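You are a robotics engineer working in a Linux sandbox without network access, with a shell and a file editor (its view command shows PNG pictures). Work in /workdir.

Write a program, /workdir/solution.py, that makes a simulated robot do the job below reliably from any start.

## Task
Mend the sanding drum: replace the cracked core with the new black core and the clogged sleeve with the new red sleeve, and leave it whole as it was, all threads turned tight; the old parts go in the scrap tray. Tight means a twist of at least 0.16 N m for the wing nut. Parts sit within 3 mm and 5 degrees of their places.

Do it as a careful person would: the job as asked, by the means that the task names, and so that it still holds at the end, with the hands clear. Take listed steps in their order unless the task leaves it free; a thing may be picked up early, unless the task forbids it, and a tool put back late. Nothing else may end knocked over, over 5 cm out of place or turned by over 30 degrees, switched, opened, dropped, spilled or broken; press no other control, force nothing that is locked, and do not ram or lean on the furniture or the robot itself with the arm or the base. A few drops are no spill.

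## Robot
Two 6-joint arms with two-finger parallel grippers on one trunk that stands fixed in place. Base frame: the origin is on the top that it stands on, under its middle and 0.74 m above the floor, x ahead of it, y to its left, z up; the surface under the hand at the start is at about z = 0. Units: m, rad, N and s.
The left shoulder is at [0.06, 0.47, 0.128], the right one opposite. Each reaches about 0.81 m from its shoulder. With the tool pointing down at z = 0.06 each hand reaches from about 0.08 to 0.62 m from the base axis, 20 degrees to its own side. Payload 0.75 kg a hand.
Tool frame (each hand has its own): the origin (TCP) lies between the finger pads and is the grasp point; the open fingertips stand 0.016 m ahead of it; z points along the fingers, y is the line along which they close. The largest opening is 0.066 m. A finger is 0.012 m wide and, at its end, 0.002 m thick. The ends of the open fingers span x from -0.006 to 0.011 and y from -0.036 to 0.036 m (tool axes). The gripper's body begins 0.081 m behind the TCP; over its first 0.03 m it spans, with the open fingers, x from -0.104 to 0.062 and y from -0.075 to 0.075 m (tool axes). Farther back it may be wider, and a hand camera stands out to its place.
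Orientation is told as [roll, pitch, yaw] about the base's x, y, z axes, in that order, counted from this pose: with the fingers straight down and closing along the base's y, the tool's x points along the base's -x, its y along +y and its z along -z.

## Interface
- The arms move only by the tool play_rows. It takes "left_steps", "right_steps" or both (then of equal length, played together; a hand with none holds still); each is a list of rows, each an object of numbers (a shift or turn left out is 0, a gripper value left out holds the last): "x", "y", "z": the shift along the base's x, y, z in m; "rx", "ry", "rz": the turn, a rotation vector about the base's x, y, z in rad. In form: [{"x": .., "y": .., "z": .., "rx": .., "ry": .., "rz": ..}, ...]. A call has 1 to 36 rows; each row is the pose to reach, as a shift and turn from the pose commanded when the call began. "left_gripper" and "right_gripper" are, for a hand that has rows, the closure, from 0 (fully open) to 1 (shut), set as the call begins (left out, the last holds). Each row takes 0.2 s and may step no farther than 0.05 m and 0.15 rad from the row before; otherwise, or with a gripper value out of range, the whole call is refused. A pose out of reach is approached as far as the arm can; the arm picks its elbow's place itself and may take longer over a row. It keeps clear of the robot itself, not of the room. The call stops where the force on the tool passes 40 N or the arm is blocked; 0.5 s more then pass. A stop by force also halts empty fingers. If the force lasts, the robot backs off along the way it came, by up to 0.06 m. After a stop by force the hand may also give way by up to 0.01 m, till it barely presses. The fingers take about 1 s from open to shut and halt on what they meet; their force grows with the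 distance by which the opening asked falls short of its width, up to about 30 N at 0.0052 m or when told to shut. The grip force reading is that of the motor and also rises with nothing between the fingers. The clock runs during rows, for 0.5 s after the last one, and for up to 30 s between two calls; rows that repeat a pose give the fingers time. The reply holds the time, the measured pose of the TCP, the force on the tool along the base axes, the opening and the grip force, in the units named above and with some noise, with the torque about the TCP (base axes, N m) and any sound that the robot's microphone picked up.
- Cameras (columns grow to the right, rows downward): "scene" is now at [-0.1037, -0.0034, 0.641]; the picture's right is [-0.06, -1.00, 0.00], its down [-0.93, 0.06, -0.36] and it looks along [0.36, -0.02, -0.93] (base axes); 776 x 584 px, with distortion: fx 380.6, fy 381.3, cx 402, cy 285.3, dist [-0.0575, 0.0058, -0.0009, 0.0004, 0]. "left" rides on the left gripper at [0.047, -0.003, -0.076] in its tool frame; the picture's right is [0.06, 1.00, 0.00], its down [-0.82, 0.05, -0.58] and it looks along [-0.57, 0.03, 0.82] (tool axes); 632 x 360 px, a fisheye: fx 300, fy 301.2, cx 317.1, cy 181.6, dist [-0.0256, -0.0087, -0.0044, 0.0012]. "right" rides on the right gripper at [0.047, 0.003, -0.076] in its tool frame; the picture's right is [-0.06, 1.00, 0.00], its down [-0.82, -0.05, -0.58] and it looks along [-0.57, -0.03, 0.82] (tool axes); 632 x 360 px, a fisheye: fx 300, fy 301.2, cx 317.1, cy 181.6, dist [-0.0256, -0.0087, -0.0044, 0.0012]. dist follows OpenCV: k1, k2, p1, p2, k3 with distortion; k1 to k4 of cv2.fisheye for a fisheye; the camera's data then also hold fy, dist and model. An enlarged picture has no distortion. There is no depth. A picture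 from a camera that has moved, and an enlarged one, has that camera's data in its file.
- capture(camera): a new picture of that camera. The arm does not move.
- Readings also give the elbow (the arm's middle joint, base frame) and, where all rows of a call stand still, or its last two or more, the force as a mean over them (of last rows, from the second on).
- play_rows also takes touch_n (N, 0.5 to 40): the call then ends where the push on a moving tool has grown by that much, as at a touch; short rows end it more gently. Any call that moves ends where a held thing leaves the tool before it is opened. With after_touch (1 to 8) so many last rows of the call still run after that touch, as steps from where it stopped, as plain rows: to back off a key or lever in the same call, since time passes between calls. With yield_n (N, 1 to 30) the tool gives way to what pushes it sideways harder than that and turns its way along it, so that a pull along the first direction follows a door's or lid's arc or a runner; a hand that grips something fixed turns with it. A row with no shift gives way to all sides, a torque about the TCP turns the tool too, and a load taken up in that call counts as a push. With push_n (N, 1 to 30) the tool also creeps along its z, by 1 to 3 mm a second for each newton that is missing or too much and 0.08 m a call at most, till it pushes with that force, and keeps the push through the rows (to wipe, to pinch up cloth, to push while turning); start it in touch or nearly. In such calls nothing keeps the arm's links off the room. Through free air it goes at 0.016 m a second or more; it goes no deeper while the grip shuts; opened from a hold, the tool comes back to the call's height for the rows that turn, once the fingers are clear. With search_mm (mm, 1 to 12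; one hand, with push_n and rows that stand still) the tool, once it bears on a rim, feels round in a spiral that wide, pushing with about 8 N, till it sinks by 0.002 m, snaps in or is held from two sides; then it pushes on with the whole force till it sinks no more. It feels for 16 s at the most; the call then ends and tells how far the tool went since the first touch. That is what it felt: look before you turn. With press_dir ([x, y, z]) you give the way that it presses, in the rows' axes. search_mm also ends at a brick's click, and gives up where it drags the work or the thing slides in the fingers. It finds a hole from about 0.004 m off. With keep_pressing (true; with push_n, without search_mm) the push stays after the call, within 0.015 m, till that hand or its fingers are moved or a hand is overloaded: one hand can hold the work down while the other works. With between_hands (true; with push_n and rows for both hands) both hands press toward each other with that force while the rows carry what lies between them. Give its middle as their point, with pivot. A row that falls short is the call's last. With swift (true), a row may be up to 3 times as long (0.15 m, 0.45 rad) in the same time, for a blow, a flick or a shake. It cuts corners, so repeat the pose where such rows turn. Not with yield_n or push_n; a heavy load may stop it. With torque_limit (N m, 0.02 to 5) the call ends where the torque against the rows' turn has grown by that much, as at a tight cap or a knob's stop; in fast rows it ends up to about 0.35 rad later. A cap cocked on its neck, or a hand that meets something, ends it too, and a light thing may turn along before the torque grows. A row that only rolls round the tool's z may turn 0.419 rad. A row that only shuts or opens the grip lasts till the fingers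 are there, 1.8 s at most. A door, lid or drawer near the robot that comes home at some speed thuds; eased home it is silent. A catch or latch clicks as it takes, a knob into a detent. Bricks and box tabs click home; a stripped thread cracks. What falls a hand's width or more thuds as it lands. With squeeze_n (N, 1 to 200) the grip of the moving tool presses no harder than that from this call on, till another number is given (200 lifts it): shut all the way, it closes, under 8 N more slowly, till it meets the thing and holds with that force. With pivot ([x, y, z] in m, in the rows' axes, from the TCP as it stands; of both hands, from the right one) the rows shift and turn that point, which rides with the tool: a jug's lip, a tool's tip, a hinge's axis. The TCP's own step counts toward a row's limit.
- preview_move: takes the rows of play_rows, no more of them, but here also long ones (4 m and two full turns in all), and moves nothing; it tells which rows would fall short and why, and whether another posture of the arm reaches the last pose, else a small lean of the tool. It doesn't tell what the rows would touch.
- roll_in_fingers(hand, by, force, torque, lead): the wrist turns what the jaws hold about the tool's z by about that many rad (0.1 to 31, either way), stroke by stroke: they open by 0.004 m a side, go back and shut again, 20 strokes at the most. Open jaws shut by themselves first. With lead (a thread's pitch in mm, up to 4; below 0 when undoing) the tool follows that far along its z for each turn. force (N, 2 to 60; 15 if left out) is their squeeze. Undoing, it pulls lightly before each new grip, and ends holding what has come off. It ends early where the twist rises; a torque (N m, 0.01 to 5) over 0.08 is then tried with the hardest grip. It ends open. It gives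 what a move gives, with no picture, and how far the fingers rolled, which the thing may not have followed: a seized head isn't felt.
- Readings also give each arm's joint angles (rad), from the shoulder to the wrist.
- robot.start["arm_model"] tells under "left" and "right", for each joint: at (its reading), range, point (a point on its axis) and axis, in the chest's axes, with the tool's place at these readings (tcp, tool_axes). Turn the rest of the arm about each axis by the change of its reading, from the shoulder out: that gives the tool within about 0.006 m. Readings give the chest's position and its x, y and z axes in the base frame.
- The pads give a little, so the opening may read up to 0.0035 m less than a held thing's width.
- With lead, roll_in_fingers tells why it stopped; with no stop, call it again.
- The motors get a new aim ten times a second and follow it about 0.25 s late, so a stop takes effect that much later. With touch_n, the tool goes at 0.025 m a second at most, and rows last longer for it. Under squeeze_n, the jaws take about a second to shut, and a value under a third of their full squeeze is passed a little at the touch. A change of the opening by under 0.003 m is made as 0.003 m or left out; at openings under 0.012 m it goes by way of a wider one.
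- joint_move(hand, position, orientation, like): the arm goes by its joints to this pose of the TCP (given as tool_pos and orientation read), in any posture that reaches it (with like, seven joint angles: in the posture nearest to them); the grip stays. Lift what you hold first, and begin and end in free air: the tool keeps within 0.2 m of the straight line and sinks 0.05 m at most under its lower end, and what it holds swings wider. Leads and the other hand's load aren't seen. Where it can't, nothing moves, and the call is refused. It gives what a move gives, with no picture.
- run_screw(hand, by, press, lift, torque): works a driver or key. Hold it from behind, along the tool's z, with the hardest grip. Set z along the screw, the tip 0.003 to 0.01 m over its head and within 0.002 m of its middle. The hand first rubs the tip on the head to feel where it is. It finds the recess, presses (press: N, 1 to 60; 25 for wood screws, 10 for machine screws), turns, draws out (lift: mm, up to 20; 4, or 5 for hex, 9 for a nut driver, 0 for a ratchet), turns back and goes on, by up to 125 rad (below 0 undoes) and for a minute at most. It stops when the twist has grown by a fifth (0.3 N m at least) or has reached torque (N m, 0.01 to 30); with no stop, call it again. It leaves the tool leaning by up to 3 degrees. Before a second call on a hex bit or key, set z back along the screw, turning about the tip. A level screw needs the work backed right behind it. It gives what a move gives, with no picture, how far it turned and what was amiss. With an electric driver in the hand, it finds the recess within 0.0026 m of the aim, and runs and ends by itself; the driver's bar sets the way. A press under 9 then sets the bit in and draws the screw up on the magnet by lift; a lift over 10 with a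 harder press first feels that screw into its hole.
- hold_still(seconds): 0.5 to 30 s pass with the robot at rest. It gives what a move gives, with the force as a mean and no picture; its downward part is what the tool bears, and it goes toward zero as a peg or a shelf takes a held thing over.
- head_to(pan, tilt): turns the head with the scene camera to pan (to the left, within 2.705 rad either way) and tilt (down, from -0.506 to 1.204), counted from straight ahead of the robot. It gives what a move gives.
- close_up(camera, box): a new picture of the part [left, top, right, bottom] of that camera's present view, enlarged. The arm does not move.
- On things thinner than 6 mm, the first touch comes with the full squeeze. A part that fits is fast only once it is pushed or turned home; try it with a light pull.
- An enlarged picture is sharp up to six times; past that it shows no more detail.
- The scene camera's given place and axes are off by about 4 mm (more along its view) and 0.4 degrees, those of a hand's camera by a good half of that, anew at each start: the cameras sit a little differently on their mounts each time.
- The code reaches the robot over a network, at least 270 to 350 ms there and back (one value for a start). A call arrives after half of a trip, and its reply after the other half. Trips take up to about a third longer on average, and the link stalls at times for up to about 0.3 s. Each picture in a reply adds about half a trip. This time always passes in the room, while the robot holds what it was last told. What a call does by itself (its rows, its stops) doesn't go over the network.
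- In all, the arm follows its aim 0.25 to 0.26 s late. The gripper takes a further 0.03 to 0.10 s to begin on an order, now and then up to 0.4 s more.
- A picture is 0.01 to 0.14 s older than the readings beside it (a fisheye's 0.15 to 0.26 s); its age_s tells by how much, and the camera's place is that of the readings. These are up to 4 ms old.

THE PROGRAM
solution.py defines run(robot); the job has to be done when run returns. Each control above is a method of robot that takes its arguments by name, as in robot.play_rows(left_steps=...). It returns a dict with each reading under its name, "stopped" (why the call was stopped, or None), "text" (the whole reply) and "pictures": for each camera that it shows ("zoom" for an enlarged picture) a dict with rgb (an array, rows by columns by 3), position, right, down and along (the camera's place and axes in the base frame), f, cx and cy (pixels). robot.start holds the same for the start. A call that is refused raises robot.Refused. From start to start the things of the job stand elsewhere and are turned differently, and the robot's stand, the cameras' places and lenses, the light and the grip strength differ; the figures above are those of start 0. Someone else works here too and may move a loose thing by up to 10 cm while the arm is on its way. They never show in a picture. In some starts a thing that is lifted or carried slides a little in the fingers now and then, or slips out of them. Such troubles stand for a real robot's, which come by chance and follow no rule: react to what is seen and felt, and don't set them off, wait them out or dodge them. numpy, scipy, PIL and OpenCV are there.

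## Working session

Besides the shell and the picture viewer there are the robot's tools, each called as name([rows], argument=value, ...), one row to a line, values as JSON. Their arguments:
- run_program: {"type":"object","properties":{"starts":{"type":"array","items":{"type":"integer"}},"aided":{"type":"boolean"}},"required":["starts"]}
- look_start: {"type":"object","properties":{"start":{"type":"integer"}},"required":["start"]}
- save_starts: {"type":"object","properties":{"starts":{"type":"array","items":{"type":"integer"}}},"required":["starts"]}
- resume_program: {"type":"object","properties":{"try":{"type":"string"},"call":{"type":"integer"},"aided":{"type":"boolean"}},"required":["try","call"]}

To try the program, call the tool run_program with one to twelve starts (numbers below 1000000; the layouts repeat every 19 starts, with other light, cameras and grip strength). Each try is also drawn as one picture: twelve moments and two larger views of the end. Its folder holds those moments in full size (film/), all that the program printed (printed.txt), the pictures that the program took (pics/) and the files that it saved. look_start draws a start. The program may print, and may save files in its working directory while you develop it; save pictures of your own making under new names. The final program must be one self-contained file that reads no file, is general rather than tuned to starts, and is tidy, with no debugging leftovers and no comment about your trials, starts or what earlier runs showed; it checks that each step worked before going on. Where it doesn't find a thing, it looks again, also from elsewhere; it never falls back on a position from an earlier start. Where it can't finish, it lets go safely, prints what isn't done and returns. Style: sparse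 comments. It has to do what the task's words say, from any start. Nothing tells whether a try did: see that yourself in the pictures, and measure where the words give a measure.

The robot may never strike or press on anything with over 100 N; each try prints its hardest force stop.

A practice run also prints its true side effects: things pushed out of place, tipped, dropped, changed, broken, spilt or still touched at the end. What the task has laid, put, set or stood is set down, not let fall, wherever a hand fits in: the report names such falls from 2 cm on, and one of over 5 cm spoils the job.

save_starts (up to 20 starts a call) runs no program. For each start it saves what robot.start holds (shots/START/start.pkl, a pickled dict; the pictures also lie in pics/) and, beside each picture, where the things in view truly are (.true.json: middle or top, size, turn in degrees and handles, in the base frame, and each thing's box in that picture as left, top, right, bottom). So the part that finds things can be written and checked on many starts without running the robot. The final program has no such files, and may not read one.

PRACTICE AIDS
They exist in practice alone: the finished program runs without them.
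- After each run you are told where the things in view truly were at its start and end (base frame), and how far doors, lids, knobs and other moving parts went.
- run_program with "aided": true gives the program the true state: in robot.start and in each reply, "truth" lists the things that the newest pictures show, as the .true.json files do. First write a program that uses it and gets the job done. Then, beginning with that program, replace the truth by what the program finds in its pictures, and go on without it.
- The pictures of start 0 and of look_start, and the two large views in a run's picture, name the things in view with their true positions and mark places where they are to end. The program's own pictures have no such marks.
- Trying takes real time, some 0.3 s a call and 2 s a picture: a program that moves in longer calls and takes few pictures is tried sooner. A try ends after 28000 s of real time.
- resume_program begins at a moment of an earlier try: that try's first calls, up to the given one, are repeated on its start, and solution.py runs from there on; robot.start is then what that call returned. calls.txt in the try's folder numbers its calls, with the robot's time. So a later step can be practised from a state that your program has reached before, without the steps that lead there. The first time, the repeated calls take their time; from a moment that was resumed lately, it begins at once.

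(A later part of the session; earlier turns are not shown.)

```bash
cd /workdir/dev; wc -l p?.py; cat p1.py p2.py
```

```text
   85 p1.py
  288 p2.py
  138 p3.py
  225 p4.py
  618 p5.py
   12 p6.py
 1366 total
import re
from contextlib import suppress
from functools import partial
from itertools import product

import cv2
import numpy as np
from scipy.optimize import least_squares
from scipy.spatial import cKDTree
from scipy.spatial.transform import Rotation

inv, norm = np.linalg.inv, np.linalg.norm
DOWN = np.diag([-1., 1., -1.])


class Trouble(Exception):
    """A step did not work and cannot be mended."""


class Mishap(Exception):
    """A step went wrong and can be tried again."""


def turn(vector):
    return Rotation.from_rotvec(vector).as_matrix()


def turn_vector(R):
    return Rotation.from_matrix(R).as_rotvec()


def unit(v):
    return v / (norm(v, axis=-1, keepdims=True) + 1e-12)


def pose(p, R=None):
    T = np.eye(4)
    T[:3, 3] = p
    T[:3, :3] = np.eye(3) if R is None else R
    return T


def upright(x, y, z=0., yaw=0.):
    return pose([x, y, z], turn([0, 0, yaw]))


def lifted(T, dz):
    return pose([0, 0, dz]) @ T


def apply(T, points):
    return np.asarray(points) @ T[:3, :3].T + T[:3, 3]


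def gap(A, B):
    """Shift and turn that lead from pose A to pose B."""
    return np.r_[B[:3, 3] - A[:3, 3], turn_vector(B[:3, :3] @ A[:3, :3].T)]


def moved(T, step):
    return pose(T[:3, 3] + step[:3], turn(step[3:]) @ T[:3, :3])


def between(A, B, step, angle):
    g = gap(A, B)
    n = max(1, int(np.ceil(max(norm(g[:3]) / step, norm(g[3:]) / angle))))
    return [moved(A, g * i / n) for i in range(1, n + 1)]


def tool(p, yaw, tilt=0.):
    """Tool pose with the fingers down, leaning by tilt towards the heading yaw."""
    return pose(p, turn([0, 0, yaw]) @ turn([0, -tilt, 0]) @ DOWN)


def heading(T):
    return np.arctan2(-T[0, 1], T[1, 1])


def lean(T):
    return np.arctan2(-T[2, 0], -T[2, 2])


def wrap(angle, period=2 * np.pi):
    return (angle + period / 2) % period - period / 2

COOL, DARK, RED, YELLOW, ANY, STEEL, HIDES = range(7)


def rings(*profile):
    """Points of a turned body, from pairs of radius and height in mm."""
    a = np.linspace(0, 2 * np.pi, 72, endpoint=False)
    return np.vstack([np.c_[r * np.cos(a), r * np.sin(a), np.full(72, z)] for r, z in profile]) / 1000


def slab(length, width, corner, *profile):
    """Points of a rounded rectangle, from pairs of inset and height in mm."""
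    points = rings(*[(corner - inset, z) for inset, z in profile])
    return points + np.sign(points) * [length / 2 - corner, width / 2 - corner, 0] / 1000


def wing(side):
    edge = (10.6, 3.2), (18.8, 6.3), (23.8, 18), (23.9, 19.6), (22.8, 21.7), (20.5, 23.6), (19, 23.8), (17.3, 23), (9, 14)
    return np.array([[x, side * r, z] for r, z in edge for x in (-2.5, 2.5)]) / 1000


def fingers(width):
    corners = np.array([[8.4, .25, 16.8], [-1.7, .25, 16.8], [8.4, 1.7, 16.8], [-1.7, 1.7, 16.8],
                        [24, .25, -63.2], [-15.4, .25, -63.2], [24, 37.6, -63.2], [-15.4, 37.6, -63.2]]) / 1000
    return [((corners + [0, width / 2, 0]) * [1, side, 1], DARK, 2 + side) for side in (-1, 1)]


# A shape is a list of convex pieces, from the top down: points, look of the edge, group for the coarse search.
CORE = rings((21, 0), (23, 2), (23, 48), (21, 50))
SLEEVE = rings((25.5, 0), (26, .5), (26, 49), (25.5, 49.5))
SHAPES = {
    'wing nut': [(rings((5.25, 14.2)), ANY, 1), (wing(1), ANY, 1), (wing(-1), ANY, 1), (rings((9, 14.2)), ANY, 1),
                 (rings((11.25, 0), (9, 14.2)), ANY, 1), (rings((11.25, 0)), ANY, 1), (rings((5.25, 0)), ANY, 1)],
    'washer': [(rings((6.5, 12)), ANY, 0), (rings((24.25, 12)), ANY, 1), (rings((25.5, 10.75)), STEEL, 1),
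               (rings((24.25, 0), (25.5, 1.25), (25.5, 10.75), (24.25, 12)), HIDES, 0)],
    'clogged sleeve': [(rings((24.2, 49.5)), ANY, 1), (SLEEVE, ANY, 1), (rings((24.2, 0)), ANY, 1)],
    'red sleeve': [(rings((24.2, 49.5)), ANY, 0), (SLEEVE, RED, 1), (rings((24.2, 0)), ANY, 0)],
    'cracked core': [(CORE, ANY, 1)],
    'black core': [(CORE, DARK, 1)],
    'tray': [(slab(170, 130, 12, (3, 0), (0, 35)), YELLOW, 1)]}
SEATS = {'wing nut': .136, 'washer': .124, 'clogged sleeve': .074, 'red sleeve': .074, 'cracked core': .074,
         'black core': .074}
TIP = .154
SPINDLE_END = [(rings((4, 154.5)), ANY, 1), (rings((4, 154.5), (5, 153.5)), ANY, 0)]
CELL = .0025
GRID = np.moveaxis(np.mgrid[-.15:.6:CELL, -.55:.55:CELL], 0, -1)

# Size, height and colour of the patch that a thing makes on the bench.
PATCHES = {
    'stand': ((.08, .12), .008, lambda light, red, yellow: (red + yellow < -.13) & (light > -.9) & (light < .05)),
    'tray': ((.17, .13), .018, lambda light, red, yellow: (yellow > .28) & (red < .25)),
    'black core': ((.046, .046), .025, lambda light, red, yellow: (light < -1) & (red < .2)),
    'red sleeve': ((.052, .052), .025, lambda light, red, yellow: red > .3)}


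# How a part may come to rest: lean of its axis, and roll about it.
LYING = [(0, 0), (np.pi / 2, 0), (.5, 0)]
RESTS = {'wing nut': [(0, 0), (1.745, .24), (1.745, -.24), (np.pi, 0), (.6, 0), (.6, np.pi / 2)], 'washer': [(0, 0), (.3, 0)],
         'clogged sleeve': LYING, 'red sleeve': LYING, 'cracked core': LYING, 'black core': LYING}


def body(name, T):
    return apply(T, np.vstack([piece[0] for piece in SHAPES[name]]))


def foot(name, T):
    """The point under a part's middle, level with its lowest point."""
    points = body(name, T)
    return np.r_[points[:, :2].mean(0), points[:, 2].min()]


def slant(T):
    return np.arccos(np.clip(T[2, 2], -1, 1))


def is_bench(light, red, yellow):
    return (light > -.75) & (red + yellow > -.11) & (red + yellow < .28)


def top_of(stack):
    return max([.074] + [SEATS[name] + body(name, np.eye(4))[:, 2].max() for name in stack])


def stand_shape(stack):
    """The stand with these parts on it, lowest first."""
    top = 1000 * top_of(stack)
    pieces = [] if 'wing nut' in stack else [(rings((4, 154.5)), ANY, 0), (rings((4, 154.5), (5, 153.5), (5, top)), HIDES, 0)]
    shown = [name for name in stack if name != 'wing nut'][-1:]
    for name in reversed(stack):
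        pieces += [(points + [0, 0, SEATS[name]], cue if name in shown else HIDES, 2 * group)
                   for points, cue, group in SHAPES[name] if points[:, 2].any()]
    return pieces + [(rings((26, 62), (26.5, 62.7), (26.5, 73.3), (26, 74)), COOL, 0 if stack else 2),
                     (slab(54, 54, 4, (0, 8), (0, 48)), HIDES, 0),
                     (slab(80, 120, 1.5, (.7, 0), (0, 1), (0, 7), (.7, 8)), COOL, 1)]


def patches(size, mask, other, seen):
    """Places where the mask fills a patch of this size with little else around it, best first."""
    yaws = np.arange(0, np.pi, np.pi / 18) if size[0] != size[1] else [0.]
    half = int((norm(size) / 2 + .03) / CELL)
    cells = np.moveaxis(np.mgrid[-half:half + 1, -half:half + 1], 0, -1) * CELL
    scores = []
    for yaw in yaws:
        out = (abs(cells @ turn([0, 0, yaw])[:2, :2]) - np.array(size) / 2).max(-1)
        inner, band = out < 0, (out > .012) & (out < .028)
        hits, area, clutter, around = [cv2.filter2D((m & seen).astype(np.float32), -1, k / k.sum(), borderType=0)
                                       for m, k in ((mask, inner), (seen, inner), (other, band), (seen, band))]
        scores.append(hits / (area + .1) * (1 - 1.6 * clutter / (around + .05)))
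    score, which = np.max(scores, 0), np.argmax(scores, 0)
    for _ in range(8):
        at = np.unravel_index(score.argmax(), score.shape)
        if score[at] > .08:
            yield upright(*GRID[at], 0, yaws[which[at]])
        score[norm(GRID - GRID[at], axis=2) < max(.05, min(size))] = 0


def sample(image, spots):
    flat = spots.astype(np.float32).reshape(len(spots), -1, 2)
    return cv2.remap(image, flat, None, cv2.INTER_LINEAR, borderMode=cv2.BORDER_REPLICATE).reshape(*spots.shape[:-1], -1)


class Shot:
    """A picture, and the fitting of shapes to its edges."""

    def __init__(self, picture, correction=np.eye(4)):
        axes = Rotation.from_matrix(np.array([picture[k] for k in ('right', 'down', 'along')]).T).as_matrix()
        self.T = correction @ pose(picture['position'], axes)
        self.K = np.array([[picture['f'], 0, picture['cx']], [0, picture.get('fy', picture['f']), picture['cy']], [0, 0, 1]])
        rgb = cv2.undistort(picture['rgb'], self.K, np.array(picture.get('dist', np.zeros(5)), float))
        self.image = cv2.GaussianBlur(rgb.astype(np.float32), (0, 0), .7)
        r, g, b = np.log(cv2.GaussianBlur(self.image, (0, 0), .8) + 12).transpose(2, 0, 1)
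        light = (r + g + b) / 3
        self.cues = np.stack([4 * (b - r), -1.5 * light, 3 * (r - g), 3 * (g - b), 5 * light, 4 * (b - r)])
        self.covers = []

    def project(self, points):
        local = (points - self.T[:3, 3]) @ self.T[:3, :3]
        return local[..., :2] / np.maximum(local[..., 2:], 1e-3) * self.K.diagonal()[:2] + self.K[:2, 2]

    def hull(self, points):
        points = points[cv2.convexHull(self.project(points).astype(np.float32), returnPoints=False)[:, 0]]
        points = np.vstack([points, points[:1]])
        spots = self.project(points)
        return points, spots, unit(np.diff(spots, axis=0))[:, ::-1] * [1, -1]

    def cover(self, shape, T):
        self.covers += [self.hull(apply(T, piece[0])) for piece in shape]

    def shows(self, spots, covers, margin=3):
        seen = ((spots > 5) & (spots < np.array(self.image.shape[1::-1]) - 6)).all(-1)
        for _, corners, normals in covers:
            seen &= (spots @ normals.T - (corners[:-1] * normals).sum(1)).max(-1) > margin
        return seen

    def outline(self, shape, T):
        """Points on the visible edges, with their outward normals in the picture, cues and groups."""
        covers, found = list(self.covers), []
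        above = unit(apply(inv(T), self.T[:3, 3]))[2]
        for points, cue, group in shape if above > .3 else shape[::-1]:
            if not np.ptp(points[:, 2]) and (above if points[0, 2] else -above) < .15:
                continue
            corners, spots, normals = hull = self.hull(apply(T, points))
            run = np.r_[0, np.cumsum(norm(np.diff(spots, axis=0), axis=1))]
            at = np.linspace(0, run[-1], int(np.clip(run[-1] / 5, 40, 300)), endpoint=False)
            points = np.c_[[np.interp(at, run, c) for c in corners.T]].T
            keep = self.shows(self.project(points), covers) & (cue != HIDES)
            side = np.searchsorted(run, at[keep], 'right') - 1
            found.append((points[keep], normals[side], np.full(len(side), cue), np.full(len(side), group)))
            covers.append(hull)
        return [np.concatenate(column) for column in zip(*found)]

    def read_cues(self, spots, cues, blur=0):
        values = np.zeros(spots.shape[:-1])
        for cue in set(cues):
            image = cv2.GaussianBlur(self.cues[cue], (0, 0), blur) if blur else self.cues[cue]
            values[cues == cue] = sample(image, spots[cues == cue])[..., 0]
        return values

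    def best_shift(self, spots, normals, cues, reach, steps=25):
        """The shift in the picture that lays these edges best, and its score."""
        step = max(1.5, reach / steps)
        line = np.arange(-reach, reach + step / 2, step) if reach else np.zeros(1)
        shifts = np.stack(np.meshgrid(line, line), -1).reshape(-1, 2)
        few = slice(None, None, 1 + len(spots) // 120)
        spots, across, cues = spots[few, None] + shifts, (step + 1) * normals[few, None], cues[few]
        along = across[..., ::-1] * [1, -1]
        a, b, c, d = self.read_cues(np.stack([spots - across, spots + across, spots - along, spots + along], 1),
                                    cues, step / 2).transpose(1, 0, 2)
        score = (np.where(cues[:, None] == ANY, abs(a - b), a - b) - abs(c - d)).clip(-.2, .6).mean(0)
        return shifts[score.argmax()], score.max()

    def edges(self, spots, normals, cues, span):
        """How far along its normal each edge lies, and whether one was found."""
        t = np.arange(-span - 4, span + 4.1, .5)
        line = spots[:, None] + t[:, None] * normals[:, None]
        along = normals[:, None, ::-1] * [1.5, -1.5]
        colour = sum(sample(self.image, line + k * along) for k in (-1, 0, 1)) / 3
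        slope = norm(colour[:, 2:] - colour[:, :-2], axis=2)[:, 6:-6]
        cue = self.read_cues(line, cues)
        fits = np.where(cues[:, None] >= ANY, 1, (cue[:, :-16] + cue[:, 3:-13] - cue[:, 13:-3] - cue[:, 16:]).clip(0, 2) / 2)
        t, peak = t[8:-8], (slope[:, 1:-1] >= slope[:, :-2]) & (slope[:, 1:-1] >= slope[:, 2:])
        score = np.sqrt(slope[:, 1:-1]) * fits * peak * np.exp(-(t / span) ** 2)
        i, k = np.arange(len(spots)), score.argmax(1)
        a, b, c = slope[i, k], slope[i, k + 1], slope[i, k + 2]
        return t[k] + .25 * (a - c) / np.minimum(a - 2 * b + c, -1e-6), peak[i, k] & (fits[i, k] > .15) & (b > 3)

    def fit(self, shape, guess, spread, reach=0, start=None):
        """The pose of a shape near the guess, and the share of its edges that the picture bears out."""
        T, prior = guess if start is None else start, np.diag(1 / np.array(spread) ** 2)
        coarse = [(reach, 6), (max(10, reach / 3), 6), (max(6, reach / 12), 5)] if reach else [(0, 8)]
        for stage, (reach, span) in enumerate(coarse + [(0, 5), (0, 3), (0, 2), (0, 2)]):
            points, normals, cues, groups = self.outline(shape, T)
            if (groups > 0).sum() < 12:
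                return guess, 0.
            spots, shifts = self.project(points), np.zeros((len(points), 2))
            for group in set(groups) - {0} if reach else ():
                mine = groups == group if stage else groups > 0
                shifts[mine] = self.best_shift(spots[mine], normals[mine], cues[mine], reach)[0]
            offset, found = self.edges(spots + shifts, normals, cues, span)
            found &= (groups > 0) | (not reach)
            axes = turn([0, 0, heading(guess)]).T
            motions = [*axes, *[np.cross(axis, points - T[:3, 3]) for axis in axes]]
            J = np.array([((self.project(points + 1e-5 * m) - spots) * normals).sum(1) for m in motions]).T / 1e-5
            back = (gap(T, guess).reshape(2, 3) @ axes.T).ravel()
            miss, offset = offset, offset + (shifts * normals).sum(1)
            for scale in np.geomspace(span, max(.6, span / 4), 5):
                weight = found / (1 + (miss / scale) ** 2) ** 2 / (2 * max(1, span / 3)) ** 2
                x = np.linalg.solve((J.T * weight) @ J + prior, (J.T * weight) @ offset + prior @ back)
                miss = offset - J @ x
            T = moved(T, (x.reshape(2, 3) @ axes).ravel())
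        good = found & (abs(miss) < 1.5)
        return T, min(good[groups == group].mean() for group in set(groups) - {0})

    def match(self, shape, guess, spread, reach=0):
        """Fits again from nearer and farther, since an edge close by can mislead one fit."""
        T, share = self.fit(shape, guess, spread, reach)
        for depth, side in (.045, .0005), (-.045, -.0005), (.025, .001), (0, -.0015), (0, .0015), (-.025, 0):
            if .3 < share < .9:
                start = pose(depth * (T[:3, 3] - self.T[:3, 3]) + side * self.T[:3, 1]) @ T
                T, share = max((T, share), self.fit(shape, guess, spread, start=start), key=lambda f: f[1])
        return T, share

    def pixels(self, length, point):
        return length * self.K[0, 0] / norm(point - self.T[:3, 3])

    def box_round(self, spot):
        half = np.clip(self.pixels(.08, spot), 45, 130)
        middle = np.clip(self.project(spot + [0, 0, .012]), half, np.array(self.image.shape[1::-1]) - half)
        return [int(v) for v in (*(middle - half), *(middle + half))]

    def likeliest(self, shape, guesses, spread, reach, count):
        """The best fit among the guesses whose edges promise most."""
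        def promise(T):
            points, normals, cues, groups = self.outline(shape, T)
            main = groups > 0
            return self.best_shift(self.project(points[main]), normals[main], cues[main], reach, 14)[1] if main.sum() > 25 else -1
        fits = [self.fit(shape, T, spread, reach) for T in sorted(guesses, key=promise)[-count:]]
        return self.match(shape, max(fits, key=lambda f: f[1])[0], spread)

    def recognise(self, name, spot):
        """The pose of a loose part near this spot, however it lies."""
        guesses = []
        for tip, roll in RESTS[name]:
            R = turn([0, tip, 0]) @ turn([0, 0, roll])
            rest = pose(-foot(name, pose([0, 0, 0], R)), R)
            yaws = np.arange(0, 2 * np.pi, np.pi / 12) if tip or name == 'wing nut' else [0]
            guesses += [upright(*spot, yaw) @ rest for yaw in yaws]
        T, share = self.likeliest(SHAPES[name], guesses, [.012, .012, .012, .1, .1, .1], self.pixels(.024, spot), 10)
        inside = np.linspace(body(name, T), body(name, T).mean(0), 4)
        return T, share * min(1, self.shows(self.project(inside), self.covers).mean() / .6)

    def chart(self, height):
        """The level at this height seen from above: light, red and yellow against the bench's, and what is in view."""
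        spots = self.project(np.dstack([GRID, np.full(GRID.shape[:2], height)]))
        seen = self.shows(spots, self.covers)
        r, g, b = np.log(sample(self.image, spots) + 12).transpose(2, 0, 1)
        tints = np.array([(r + g + b) / 3, r - g, g - b])
        bench = seen & (tints[0] > 4.5) & (tints[1] + tints[2] > .15) & (tints[2] < .5)
        return tints - (np.median(tints[:, bench], 1)[:, None, None] if bench.any() else 0), seen

    def find(self, name, shape):
        size, height, colour = PATCHES[name]
        tints, seen = self.chart(height)
        for guess in patches(size, colour(*tints), ~is_bench(*tints), seen):
            T, share = self.fit(shape, guess, [.01, .01, 1e-4, 1e-4, 1e-4, .1], .012 * self.K[0, 0] / self.T[2, 3])
            if share > (.5 if name == 'tray' else .7):
                return T
        return None
```

```bash
cd /workdir/dev; cat p3.py p4.py
```

```text
class Chain:
    """Kinematics of one arm."""

    def __init__(self, start, side):
        model = start['arm_model'][side]
        chest = pose(start['chest position'], np.array(start['chest axes']).T)
        self.used = [i for i, a in enumerate(model['axis']) if norm(a) > .5]
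        self.zero = np.array(model['at'])[self.used]
        self.limits = np.array(model['range'])[self.used]
        self.points = apply(chest, model['point'])[self.used]
        self.axes = unit(np.array(model['axis'])[self.used] @ chest[:3, :3].T)
        self.tip = chest @ pose(model['tcp'], Rotation.from_matrix(np.array(model['tool_axes']).T).as_matrix())

    def forward(self, q):
        T, axes, points = np.eye(4), [], []
        for E, a, p in zip(turn(self.axes * (q - self.zero)[:, None]), self.axes, self.points):
            axes.append(T[:3, :3] @ a)
            points.append(apply(T, p))
            T = T @ pose(p - E @ p, E)
        T = T @ self.tip
        return T, np.vstack([np.cross(axes, T[:3, 3] - points).T, np.array(axes).T])

    def solve(self, T, q):
        q = np.array(q, float)
        for _ in range(30):
            now, J = self.forward(q)
            e = gap(now, T)
            if abs(e).max() < 1e-5:
                break
            d = np.linalg.solve(J.T @ J + 1e-5 * np.eye(6), J.T @ e)
            q += d * min(1, .4 / abs(d).max())
        return q


class Arm:
    """One arm, steered in true coordinates through its sag, friction and joint offsets."""

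    def __init__(self, robot, side):
        self.robot, self.side, self.reply = robot, side, robot.start
        self.chain = Chain(robot.start, side)
        self.command, self.adrift, self.hemmed_in = self.read(), True, False
        self.offsets = np.zeros(6)
        self.bias = np.zeros((2, 6))

    def reading(self, name):
        return np.array(self.reply[f'{self.side}_{name}'])

    def read(self):
        return pose(self.reading('tool_pos'), Rotation.from_euler('xyz', self.reading('orientation')).as_matrix() @ DOWN)

    def joints(self):
        return self.chain.solve(self.read(), self.reading('joint angles')[self.chain.used])

    def where(self):
        return self.chain.forward(self.joints() + self.offsets)[0]

    def trail(self, q, sense):
        """How far each joint's command has to lead it when it turns in this sense."""
        lever = self.chain.forward(q)[1][2]
        forth = np.array([.0025, -.002, -.0015, .003, .003 + .07 * lever[4], .003]) + self.bias[0]
        back = np.array([-.0025, .07 * lever[1], -.013, -.003, -.003 + .07 * lever[4], -.003]) + self.bias[1]
        return (forth + back) / 2 + sense * (forth - back) / 2

    def rows(self, poses):
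        keys = 'x', 'y', 'z', 'rx', 'ry', 'rz'
        return {f'{self.side}_steps': [dict(zip(keys, map(float, gap(self.command, T)))) for T in poses]}

    def play(self, poses, grip=None, **options):
        """Sends the poses as rows; returns why the robot stopped, if it did."""
        if grip is not None:
            options[f'{self.side}_gripper'] = float(grip)
        for i in range(0, len(poses), 36):
            part = poses[i:i + 36]
            self.reply = self.robot.play_rows(**self.rows(part), **options)
            short = [why for name, why in self.reply.items() if 'out of reach' in name]
            stop, self.hemmed_in = self.reply['stopped'] or ''.join(short), bool(short)
            if stop:
                self.command, self.adrift = self.command_after(stop, [self.command] + part), True
                return stop
            self.command = part[-1]
        return None

    def command_after(self, stop, poses):
        row = re.search(r'row (\d+)', stop)
        if not row or 'line' not in stop:
            return self.read()
        last, way = poses[min(int(row[1]), len(poses) - 1)], unit(gap(poses[1], poses[-1])[:3])
        return pose(way * (way @ gap(last, self.read())[:3])) @ last

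    def move(self, *goals, step=.03, learn=True, **options):
        here, q = self.where(), self.joints() + self.offsets
        poses, sense, rest = [self.command], np.zeros(6), q
        for goal in goals:
            for T in between(here, goal, step, .12):
                q = self.chain.solve(T, q)
                sense, rest = np.where(abs(q - rest) > .001, [np.sign(q - rest), q], [sense, rest])
                aim = self.chain.forward(q - self.offsets + self.trail(q, sense))[0]
                poses += between(poses[-1], aim, .049, .148)
            here = goal
        stop = self.play(poses[1:] + poses[-1:], **options)
        if learn and not stop:
            miss = np.clip(q - self.offsets - self.joints(), -.015, .015) * (sense != 0)
            self.bias += miss * (.375 + .125 * np.outer([1, -1], sense))
        return stop

    def settle(self, goal, within=.001, tries=5):
        for _ in range(tries):
            self.move(goal)
            miss = gap(self.where(), goal)
            if norm(miss[:2]) < within and abs(miss[2]) < 1.5 * within:
                break

    def keep_at(self, point):
        miss = point - self.where()[:3, 3]
        if norm(miss) > .002:
            self.play([pose(.8 * miss.clip(-.006, .006)) @ self.command])

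    def anchor(self):
        """A short move by the joints fixes the commanded pose anew."""
        T = lifted(self.read(), .012)
        angles = Rotation.from_matrix(T[:3, :3] @ DOWN).as_euler('xyz')
        with suppress(self.robot.Refused):
            self.reply = self.robot.joint_move(hand=self.side, position=T[:3, 3].tolist(), orientation=angles.tolist(),
                                               like=self.reading('joint angles').tolist())
            self.command, self.adrift = T, False
            self.bias *= 0

    def grip(self, closure, **options):
        self.play([self.command], grip=closure, **options)
        return float(self.reading('grip_width'))

    def roll(self, angle, pace=.41, **options):
        """Turns the hand about its own axis, anticlockwise from above for a positive angle."""
        way = np.r_[0, 0, 0, -angle * self.command[:3, 2]]
        n = int(np.ceil(abs(angle) / pace))
        return self.play([moved(self.command, way * i / n) for i in range(n + 1)], **options)


NARROW, WIDE = [187, 0, 447, 260], [67, 0, 567, 360]
EYE, SIGHT = np.array([.047, 0, -.076]), np.array([-.34, 0, .94])
PAD, FINGERTIP = np.array([.003, 0, .009]), np.array([.003, 0, .0168])
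OPEN, TRAVEL = .066, .205
ROOMY, TIGHT = .003, -.002
TILTS = (0, .2, .35, .5, .62, .75, -.2, -.35, -.5, -.62)
LOOKOUTS = np.array([[.09, 0, 0], [.03, .14, 0], [.03, -.14, 0], [-.1, .1, 0], [-.1, -.1, 0], [.1, .3, 0], [.1, -.3, 0]])
SCRAP, SPARES = ('clogged sleeve', 'cracked core'), ('black core', 'red sleeve')
PERCHING = 'wing nut', 'clogged sleeve', 'red sleeve'
NUT_FREE, PITCH = .145, .0015
FORK, SWING = .52, 1.92
# Opening on the part, height of the grip over its foot, reach of the fingertips past that, squeeze.
GRIPS = {'wing nut': (.0467, .0185, .0143, 25), 'washer': (.0500, .006, .0033, 28),
         'clogged sleeve': (.0508, .024, .008, 8), 'red sleeve': (.0498, .023, .008, 10),
         'cracked core': (.045, .024, .008, 20), 'black core': (.0435, .023, .008, 15)}
# Boxes round the open hand in its own axes: lowest and highest corner.
HULL = np.array([[[-4 - .15 * d, -35 - .42 * d, 16 - d], [10 + .2 * d, 35 + .42 * d, 26 - d]] for d in range(10, 101, 10)]
                + [[[28, -25, -90], [65, 25, -62]], [[-104, -75, -300], [62, 75, -81]]]) / 1000
HEELS = np.array([[.065, 0, -.062], [-.104, 0, -.081]])
# The robot's own parts on the bench: the leaning post of its head, and the foot of an arm.
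POST = np.vstack([rings((42, z)) - [z / 6000, 0, 0] for z in range(50, 400, 25)])[::4]
FOOT = rings((110, 20), (85, 80), (70, 160))[::2]


def viewing(point, yaw, tilt, distance):
    return tool(point, yaw, tilt) @ pose(-EYE - distance * SIGHT)


def backed(grip, distance):
    """The pose from which the camera sees what this grip is to take."""
    return grip @ pose(PAD - EYE - distance * SIGHT)


def keyed(name, T):
    return name == 'wing nut' or slant(T) > .1


def crosswise(name, T, yaw):
    """Whether this heading takes the nut by its hub, or a lying part by its ends."""
    return keyed(name, T) and abs(wrap(yaw - heading(T), np.pi)) > .7


def opening(name, T, yaw):
    return .04 if name == 'wing nut' and crosswise(name, T, yaw) else OPEN


def gripping(name, T, yaw, tilt):
    _, height, depth, _ = GRIPS[name]
    if crosswise(name, T, yaw):
        height, depth = (.008, .005) if name == 'wing nut' else (height, .023)
    point = apply(T, [0, 0, height])
    room = (point[2] - foot(name, T)[2] - .005 * abs(np.sin(tilt))) / np.cos(tilt)
    return tool(point, yaw, tilt) @ pose([0, 0, min(depth, room)] - FINGERTIP)


def putting(name, held, spot, yaw, tilt):
    T = tool([0, 0, 0], yaw, tilt)
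    return pose(spot - foot(name, T @ held)) @ T


def tidied(name, T):
    """The same pose of a part, level if it nearly is, and with a round part's y axis level."""
    if slant(T) < .1:
        return upright(*T[:3, 3], heading(T))
    if name == 'wing nut':
        return T
    return upright(*T[:3, 3], np.arctan2(T[1, 2], T[0, 2])) @ pose([0, 0, 0], turn([0, slant(T), 0]))


def aloft(T):
    return lifted(T, max(0, TRAVEL - T[2, 3]))


def aside(T, tilt):
    """The pose from which the camera sees the spindle past a held part."""
    return upright(*(.01 if tilt > 0 else .028) * np.array([np.cos(heading(T)), np.sin(heading(T))])) @ T


def cloud(shape, T):
    points = np.vstack([np.linspace(p, np.roll(p, 1, 0), 20).reshape(-1, 3) for p, _, _ in shape])
    return np.unique((apply(T, points) / .005).round(), axis=0) * .005


def clearance(T, points, width=OPEN):
    out = abs(apply(inv(T), points)[:, None] - HULL.mean(1)) - np.diff(HULL, axis=1)[:, 0] / 2
    out[:, :-2, 1] += (OPEN - width) / 2
    return min((norm(out.clip(0), axis=2) + out.max(2).clip(max=0)).min(), apply(T, HEELS)[:, 2].min() - .003)


class Hand(Arm):
    """An arm with its camera, and what it holds."""

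    def __init__(self, robot, side):
        super().__init__(robot, side)
        self.mount, self.views = np.eye(4), []
        self.stand = self.load = self.held = self.span = None
        self.resting = False

    def azimuth(self, point):
        return np.arctan2(*(point - self.chain.points[0])[1::-1])

    def twist(self, T):
        return wrap(heading(T) - self.azimuth(T[:3, 3]))

    def posture(self, T):
        swing = wrap(self.azimuth(T[:3, 3]) - self.azimuth(self.chain.tip[:3, 3]))
        return self.chain.solve(T, [self.chain.zero[0] + self.chain.axes[0, 2] * swing, 0, 1.4, 0, 1.5, 0])

    def reaches(self, T):
        q, (low, high) = self.posture(T), self.chain.limits.T
        inside = (q > low + .15).all() and (q < high - .15).all()
        return inside and q[2] > .62 and norm(gap(self.chain.forward(q)[0], T)) < .001

    def outward(self, T, distance):
        return upright(*distance * unit((T[:3, 3] - self.chain.points[0])[:2])) @ T

    def admits(self, T, margin):
        """Whether the robot's guard against meeting itself lets the hand get there."""
        goal = self.chain.forward(self.posture(self.outward(lifted(T, -.01), -margin)) - self.offsets)[0]
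        poses = [aloft(self.where()), *self.route(goal)[:2], *between(aloft(goal), goal, .008, 1)]
        short = re.search(r'short: row ([\d, ]+)', self.robot.preview_move(**self.rows(poses))['text'])
        return not short or max(map(int, re.findall(r'\d+', short[1]))) < 4

    def go(self, *goals, **options):
        self.resting = False
        stop = self.move(*goals, **options)
        if self.load and abs(self.reading('grip_width') - self.span) > .005:
            name, self.load = self.load, None
            raise Mishap(f'the {name} has left the fingers')
        if stop:
            raise Mishap(f'the {self.side} arm was stopped')

    def lower(self, goal):
        """Goes down in short stages; returns whether the way was free."""
        for T in between(self.where(), goal, .014, 1):
            self.go(T, step=.005, learn=False)
            lag = gap(T, self.where())[2]
            if lag > .006:
                self.play([lifted(self.command, -.004)])
                if gap(T, self.where())[2] > lag - .002:
                    return False
        return True

    def enclose(self, goal, width=OPEN):
        self.travel(lifted(goal, .05))
        self.go(lifted(goal, .04), grip=1 - width / OPEN)
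        if not self.lower(goal):
            raise Mishap('the fingers came down on something')
        self.settle(goal)

    def swing(self, spot, twist, pace=.41, **options):
        """Rolls the hand over this spot to this twist; returns whether it met resistance."""
        for _ in range(5):
            stop = self.roll(twist - self.twist(self.where()), pace, **options)
            if not stop or 'left the tool' not in stop:
                break
            self.move(pose(spot, self.where()[:3, :3]), learn=False)
        return bool(stop)

    def rise(self):
        if self.hemmed_in:
            self.go(self.outward(lifted(self.where(), .005), .012), learn=False)
        if self.where()[2, 3] < TRAVEL - .01:
            self.go(aloft(self.where()), step=.015)
        if not self.load and self.reading('grip_width') < .064:
            self.grip(0)
        if self.adrift:
            self.anchor()

    def route(self, goal):
        ends = aloft(self.where()), aloft(goal)
        middle = (ends[0][:3, 3] + ends[1][:3, 3]) / 2
        twist, tilt = np.mean([(self.twist(T), lean(T)) for T in ends], 0)
        return tool(middle, self.azimuth(middle) + twist, tilt), ends[1], goal

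    def travel(self, goal):
        way = gap(self.where(), goal)
        if norm(way[:2]) < .04 and norm(way[3:]) < .5 and abs(self.twist(goal) - self.twist(self.where())) < .5:
            return self.go(goal, step=.015)
        self.rise()
        self.go(*self.route(goal))

    def rest(self):
        if not self.resting:
            self.travel(tool([.3, self.chain.points[0, 1], .32], 0))
            self.resting = True

    def shot(self, box=NARROW):
        picture = self.robot.close_up(camera=self.side, box=box)['pictures']['zoom']
        return Shot(picture, self.where() @ self.mount @ inv(self.read()))

    def look(self, box=NARROW):
        shot = self.shot(box)
        shot.cover(fingers(self.reading('grip_width')), self.where())
        return shot

    def sight_fingers(self):
        """Finds where the camera truly sits on the hand."""
        T, share = self.shot().match(fingers(self.reading('grip_width')), self.where(), [.003] * 3 + [.004] * 3, 40)
        if share > .6:
            self.mount = inv(T) @ self.where() @ self.mount
        return share > .6

    def learn(self, stand, anchor):
        """Fits the joints' offsets to all views of the stand."""
        self.views.append((self.joints(), inv(self.where()) @ stand @ pose([0, 0, .1])))

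        def errors(x):
            misses = [gap(upright(*x[6:8], .1, x[8]), self.chain.forward(q + x[:6])[0] @ seen) for q, seen in self.views]
            return np.r_[np.ravel(misses / np.repeat([.001, .005], 3)), x[:6] / [.02, .02, .02, .04, .04, .06],
                         (x[6:8] - anchor[:2, 3]) / .006]

        start = np.r_[self.offsets, stand[:2, 3], heading(stand)]
        self.offsets = least_squares(errors, start, x_scale=.01, loss='soft_l1', f_scale=2).x[:6]
        self.keep_stand(self.where() @ self.views[-1][1] @ pose([0, 0, -.1]))

    def keep_stand(self, T):
        self.stand = upright(*(apply(T, [0, 0, .14]) - [0, 0, .14]), heading(T))

    def release(self):
        self.load = None
        self.grip(max(0, .85 - self.reading('grip_width') / OPEN), squeeze_n=200)
```

```bash
cd /workdir/dev; sed -n 1,330p p5.py
```

```text
class Bench:
    """What is where, and how the hands can get at it."""

    def __init__(self, hands):
        self.hands = hands
        self.stack = ['cracked core', 'clogged sleeve', 'washer', 'wing nut']
        self.nut = upright(0, 0, SEATS['wing nut'])
        self.places = {}
        self.clutter = np.zeros((0, 3))
        self.failed_grips = []
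        self.laid = set(SPARES)

    def shape(self, name):
        return stand_shape(self.stack) if name == 'stand' else SHAPES[name]

    def seated(self, name):
        return self.nut if name == 'wing nut' else pose([0, 0, SEATS[name]])

    def over(self, name, spot, margin=0.):
        size = np.array(PATCHES[name][0])
        return (abs(apply(inv(self.places[name]), spot)[:2]) < size / 2 - margin).all()

    def perched(self, spot):
        return spot[2] > .05 and self.over('stand', spot)

    def grounded(self, name, T, shot):
        """The pose moved along the line of sight on to whatever lies under it."""
        spot, ray = foot(name, T), T[:3, 3] - shot.T[:3, 3]
        floor = .008 if self.over('stand', spot, .006) else .004 if self.over('tray', spot) else 0
        return tidied(name, T if self.perched(spot) else pose(ray * (floor - spot[2]) / ray[2]) @ T)

    def move_tray(self, T):
        before = self.places.get('tray', T)
        after = upright(*T[:2, 3], 0, heading(before) + wrap(heading(T) - heading(before), np.pi))
        for name, place in self.places.items():
            if name in GRIPS and self.over('tray', foot(name, place)):
                self.places[name] = after @ inv(before) @ place
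        self.places['tray'] = after

    def cover_tall(self, shot, name, spot):
        """Masks the tall things that stand between the camera and this spot."""
        eye = shot.T[:3, 3]
        for other, T in self.places.items():
            pieces = [apply(T, piece[0]) for piece in self.shape(other) if other != name]
            shot.covers += [shot.hull(p) for p in pieces
                            if p[:, 2].max() > spot[2] + .04 and norm(p.mean(0) - eye) < norm(spot - eye)]

    def note_clutter(self, shot):
        tints, seen = shot.chart(0.)
        strange = (seen & ~is_bench(*tints) & (tints[0] > -.9)).astype(np.uint8)
        strange = cv2.morphologyEx(strange, cv2.MORPH_OPEN, np.ones((5, 5)))
        strange = cv2.morphologyEx(strange, cv2.MORPH_CLOSE, np.ones((9, 9)))
        heights = np.minimum(1.6 * CELL * strange.cumsum(0) + .02, .3)
        rim = (strange > cv2.erode(strange, np.ones((3, 3)))) | (strange > 0) & (np.indices(strange.shape) % 6 == 0).all(0)
        feet = [FOOT + [*hand.chain.points[0, :2], 0] for hand in self.hands]
        self.clutter = np.vstack([np.c_[GRID[rim], heights[rim]], POST, *feet])

    def obstacles(self, near, *skip):
        points = np.vstack([self.clutter] + [cloud(self.shape(n), T) for n, T in self.places.items() if n not in skip])
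        return np.vstack([points[norm(points[:, :2] - near[:2], axis=1) < .35], [0, 0, -1]])

    def nearest_first(self, spot):
        return sorted(self.hands, key=lambda hand: norm(spot - hand.chain.points[0]))

    def clear_view(self, but=None):
        for hand in self.hands:
            if hand is not but:
                hand.rest()

    def hopeless(self, grip):
        return sum(norm(gap(grip, T) / np.repeat([.02, .18], 3)) < 1 for T in self.failed_grips) > 1

    def best_yaw(self, hand, spot, tilt, poses, skip, yaws, margin=ROOMY, width=OPEN):
        """The roomiest heading in which the hand reaches all poses; the first of them is the grip."""
        azimuth, points = hand.azimuth(spot), self.obstacles(spot, *skip)
        twists = np.arange(-2.25, 2.3, .25) if yaws is None else wrap(np.array(yaws) - azimuth)
        options = []
        for twist in twists[abs(twists) < 2.75]:
            grip, *others = poses(azimuth + twist)
            room = min(clearance(grip, points, width), *(clearance(T, points) for T in others))
            if room > margin:
                options.append(((.002 + .01 * abs(tilt)) * abs(twist) - min(room, .02), azimuth + twist))
        for _, yaw in sorted(options):
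            if all(map(hand.reaches, poses(yaw))) and not self.hopeless(poses(yaw)[0]):
                self.clear_view(but=hand)
                if hand.admits(poses(yaw)[0], 3 * (margin - TIGHT)):
                    return yaw
        return None

    def stand_view(self, hand, yaw, tilt, distance=.22):
        stand = self.places['stand'] if hand.stand is None else hand.stand
        return viewing(stand[:3, 3] + [0, 0, .07], yaw, tilt, distance)

    def yaw_at_stand(self, hand, name, tilt, mounting, yaws=None):
        def poses(yaw):
            grip = gripping(name, lifted(self.places['stand'], SEATS[name]), yaw, tilt)
            return [grip, aside(aloft(grip), tilt) if mounting else aloft(grip), self.stand_view(hand, yaw, tilt)]
        return self.best_yaw(hand, self.places['stand'][:3, 3], tilt, poses, ['stand', name], yaws)

    def yaw_on_bench(self, hand, name, tilt, grip, yaws, margin=ROOMY, width=OPEN):
        def poses(yaw):
            T = grip(yaw, tilt)
            return [T, aloft(T), backed(T, .18)]
        spot = grip(0, 0)[:3, 3]
        skip = [name, 'stand'] if self.perched(spot) else [name]
        return self.best_yaw(hand, spot, tilt, poses, skip, yaws, margin, width)

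    def parking_spots(self, hand, name, lying):
        stand = self.places['stand'][:3, 3]
        home = self.places['tray'][:3, 3] if name in SCRAP else stand
        spots = np.dstack([GRID, 0 * GRID[..., 0]])[::8, ::8].reshape(-1, 3)
        spots = spots[(norm(spots - stand, axis=1) < .28) & (spots[:, 0] > .08)]
        room = cKDTree(self.obstacles(stand, name)[:, :2]).query(spots[:, :2])[0]
        merit = np.minimum(room, .12 if lying else .085) - .1 * norm(spots - stand, axis=1)
        for user in {hand, self.nearest_first(home)[0]}:
            merit -= .4 * norm((spots - user.chain.points[0])[:, :2], axis=1).clip(.45)
        return [spots[i] for i in np.argsort(-merit) if room[i] > .045 and not self.over('tray', spots[i])][:16]

    def tray_spots(self, hand, name):
        spots = apply(self.places['tray'], [[x, y, .004] for x in (-.036, .036) for y in (0, -.02, .02)])
        order = np.tile([0, 1, 1], 2) - norm(spots - hand.chain.points[0], axis=1)
        others = [foot(n, T) for n, T in self.places.items() if n in GRIPS and n != name]
        return [spot for spot in spots[np.argsort(order)] if all(norm(spot - p) > .06 for p in others)]

    def plan_drop(self, hand, name, held, target, tilt):
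        """The spot and the heading for putting a held part down, if this hand can."""
        if target == 'stand':
            yaw = self.yaw_at_stand(hand, name, tilt, True)
            return None if yaw is None else (self.places['stand'][:3, 3], yaw)
        lying = slant(tool([0, 0, 0], 0, tilt) @ held) > .8
        for spot in self.tray_spots(hand, name) if target == 'tray' else self.parking_spots(hand, name, lying):
            sideways = hand.azimuth(spot) + np.array([-2, -1.6, -1.2, 1.2, 1.6, 2]) if lying and target == 'bench' else None
            yaw = self.yaw_on_bench(hand, name, tilt, partial(putting, name, held, spot), sideways)
            if yaw is not None:
                return spot, yaw
        return None

    def ways(self, name, T, target):
        """Headings and tilts for taking a part and for putting it down, those that stand it up first."""
        both = heading(T) + np.array([0, np.pi])
        options = []
        if slant(T) < .1:
            options = [(i, both if keyed(name, T) else None, tilt, tilt) for i, tilt in enumerate(TILTS)]
        for yaw, tilt in product(both, TILTS if slant(T) >= .1 and target != 'stand' else ()):
            tip = np.arctan2(T[:2, 2] @ [np.cos(yaw), np.sin(yaw)], T[2, 2])
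            for rest in (0, np.sign(tip) * RESTS[name][1][0], tip) if target == 'bench' else (tip,):
                end = np.clip(tilt + tip - rest, -.75, .88)
                miss = abs(tilt + tip - rest - end)
                if miss < .42:
                    options.append((abs(rest) + miss + .2 * abs(tilt) + .1 * abs(end), [yaw], tilt, end))
        options = [option[1:] for option in sorted(options, key=lambda option: option[0])]
        if target == 'bench' and keyed(name, T) and name not in self.stack:
            angles = (1.57, 1.05, 2.1) if name == 'wing nut' else (1.57,)
            options += [(both + angle, tilt, tilt) for tilt, angle in product(TILTS, angles)]
        return options

    def plan(self, name, target, margin):
        """Hand, heading and tilt for taking a part, and the tilt for putting it down."""
        T = self.places['stand'] @ self.seated(name) if name in self.stack else self.places[name]
        for (yaws, tilt, end), hand in product(self.ways(name, T, target), self.nearest_first(T[:3, 3])):
            if name in self.stack:
                yaw = self.yaw_at_stand(hand, name, tilt, False, yaws)
            else:
                width = OPEN if yaws is None else opening(name, T, yaws[0])
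                yaw = self.yaw_on_bench(hand, name, tilt, partial(gripping, name, T), yaws, margin, width)
            if yaw is not None and self.plan_drop(hand, name, inv(gripping(name, T, yaw, tilt)) @ T, target, end):
                return hand, yaw, tilt, end
        return None

    def moves(self, name, target):
        """The move that is wanted, then those that may open the way for it."""
        def near(T, distance):
            return [other for other, place in self.places.items()
                    if other in GRIPS and other != name and norm(gap(T, place)[:2]) < distance]
        crowding = near(self.places['tray'], .03) if target == 'tray' else []
        return [(name, target), *[(other, 'tray' if other in SCRAP else 'bench') for other in crowding], (name, 'bench'),
                *[(other, 'bench') for other in near(self.places.get(name, self.places['stand']), .09)]]

    def vantage(self, spot, distance):
        """Brings a hand to where its camera has a free view of the spot; returns that hand."""
        points = self.obstacles(spot)
        tall = cKDTree(points[(points[:, 2] > spot[2] + .06) | (points[:, 2] < 0)])
        for twist, tilt, hand in product((0, 1, -1, 2, -2), (0, .35, .62), self.nearest_first(spot)):
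            view = viewing(spot, hand.azimuth(spot) + twist, tilt, distance)
            sight = np.linspace(apply(view, EYE), spot, 20)
            if tall.query(sight)[0].min() > .02 and hand.reaches(view) and clearance(view, points) > .015:
                self.clear_view(but=hand)
                hand.travel(view)
                return hand
        return None


class Job(Bench):
    def __init__(self, robot):
        super().__init__([Hand(robot, 'left'), Hand(robot, 'right')])
        self.robot = robot
        self.scene_error = np.eye(4)
        self.first_sight = None

    def scene(self, box=None):
        if box is None:
            return Shot(self.robot.capture(camera='scene')['pictures']['scene'], self.scene_error)
        return Shot(self.robot.close_up(camera='scene', box=box)['pictures']['zoom'], self.scene_error)

    def overviews(self, near, box=WIDE):
        """Pictures of the bench from the head and then from the hands, each with the means of looking at a spot in it."""
        self.clear_view()
        for pan, tilt in (0., 1.1), (.6 if near[1] > 0 else -.6, 1.2):
            self.robot.head_to(pan=pan, tilt=tilt)
            shot = self.scene()
            yield shot, lambda spot: self.scene(shot.box_round(spot))
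        middle = self.places.get('stand', pose([.2, 0, 0]))[:3, 3]
        for spot in middle + LOOKOUTS:
            hand = self.vantage(spot, .33)
            if hand:
                yield hand.look(box), lambda spot: hand.look()

    def survey(self):
        for shot, _ in self.overviews(np.zeros(3)):
            first = self.first_sight = self.first_sight or shot
            for name in [name for name in PATCHES if name not in self.places]:
                T = shot.find(name, self.shape(name))
                if T is not None:
                    self.places[name] = T
                    shot.cover(self.shape(name), T)
                    first.cover(self.shape(name), T)
            self.note_clutter(first)
            if len(self.places) == len(PATCHES):
                return
        raise Trouble('not found: ' + ', '.join(name for name in PATCHES if name not in self.places))

    def find_tray(self):
        for shot, _ in self.overviews(self.places['tray'][:3, 3]):
            T = shot.find('tray', SHAPES['tray'])
            if T is not None:
                return self.move_tray(T)
        raise Trouble('the tray was not found')

    def follow_spares(self, shot):
        for name in set(SPARES) & set(self.places):
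            T = shot.find(name, SHAPES[name])
            if T is not None and .012 < norm(gap(T, self.places[name])[:2]) < .12:
                self.places[name] = T

    def traces(self, name, shot):
        """Spots where this picture may show the part."""
        height = body(name, np.eye(4))[:, 2].mean()
        self.cover_tall(shot, name, np.array([-9, 0, 0]))
        (tints, seen), (before, bare) = shot.chart(height), self.first_sight.chart(height)
        changed = norm(tints - before, axis=0) > .2
        mask = PATCHES[name][2](*tints) & (changed | ~bare) if name in PATCHES else changed & (norm(tints, axis=0) > .2)
        seen &= cKDTree(self.clutter[:, :2]).query(GRID, distance_upper_bound=.02)[0] > .012
        for other in set(self.places) & set(GRIPS):
            seen &= norm(GRID - foot(other, self.places[other])[:2], axis=2) > .03
        spots = [T[:2, 3] for T in patches((.03 + height,) * 2, mask, mask, seen)]
        return [np.r_[GRID[mask & seen & (norm(GRID - spot, axis=2) < .045)].mean(0), 0] for spot in spots]

    def spotted(self, name, shot, spot):
        self.cover_tall(shot, name, spot)
        T, share = shot.recognise(name, spot)
        if share > .6:
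            self.places[name] = self.grounded(name, T, shot)
        return share > .6

    def confirmed(self, name):
        """Takes a closer look at what seems to be the part."""
        hand = self.vantage(body(name, self.places[name]).mean(0), .18)
        with suppress(Mishap):
            if hand:
                self.see_part(hand, name, .75)
        return name in self.places

    def on_stand(self, name):
        """Whether a part that slipped has come down on the spindle or on top of the stack."""
        hand, *view = self.overhead()
        if name in PERCHING:
            self.clear_view(but=hand)
            hand.travel(self.stand_view(hand, *view))
            if self.spotted(name, hand.look(), apply(hand.stand, [0, 0, top_of(self.stack) - .005])):
                miss = inv(hand.stand) @ self.places[name]
                if norm(miss[:2, 3]) < .004 and miss[2, 3] < SEATS[name] + .025:
                    del self.places[name]
                elif self.confirmed(name):
                    return True
        return self.on_spindle(name)

    def search(self, name):
        """Finds a part that has gone astray, on the stand or on the bench."""
        near = min(self.hands, key=lambda hand: hand.resting).where()[:3, 3]
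        if name not in self.laid and self.on_stand(name):
            return
        for shot, look_at in self.overviews(near, NARROW):
            self.follow_spares(shot)
            for spot in sorted(self.traces(name, shot), key=lambda spot: norm(spot - near)):
                if self.spotted(name, look_at(spot), spot) and self.confirmed(name):
                    return
        raise Trouble(f'the {name} was not found')

    def see_stand(self, hand, yaw, tilt, distance=.22, doubtful=None):
        """Looks at the stand to correct the hand, and to tell whether a doubtful part is on it."""
        self.clear_view(but=hand)
        hand.travel(self.stand_view(hand, yaw, tilt, distance))
        shot, first = hand.look(), hand.stand is None
        guess, spread, reach = (self.places['stand'], (.02, .06), 150) if first else (hand.stand, (.005, .02), 50)
        stack = [name for name in self.stack if name != doubtful]
        stand, share = shot.match(stand_shape(stack), guess, np.repeat(spread, 3), reach)
        if doubtful:
            T, other = shot.match(stand_shape(stack + [doubtful]), guess, np.repeat(spread, 3), reach)
            if doubtful == 'wing nut' or other > np.clip(share + .08, .66, .85):
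                stack.append(doubtful)
                stand, share = (T, other) if other > share else (stand, share)
        if share < .45:
            raise Mishap('the stand was not recognised')
        if 'wing nut' in stack:
            guesses = [stand @ upright(0, 0, z, a) for z in (SEATS['wing nut'], NUT_FREE) for a in np.arange(0, np.pi, .13)]
            nut, share = shot.likeliest(SHAPES['wing nut'], guesses, [.0005, .0005, .003, .01, .01, .1], 0, 4)
            if share > .55:
                self.nut = upright(0, 0, (inv(stand) @ nut)[2, 3], heading(nut) - heading(stand))
            elif doubtful:
                stack.pop()
            else:
                raise Mishap('the wing nut was not recognised')
        self.stack = stack
        hand.learn(stand, self.places['stand'])

    def overhead(self):
        """The hand, heading and tilt for working straight over the spindle."""
        spot = self.places['stand'][:3, 3]
        for tilt, hand in product((0, .1, .2), self.nearest_first(spot)):
```

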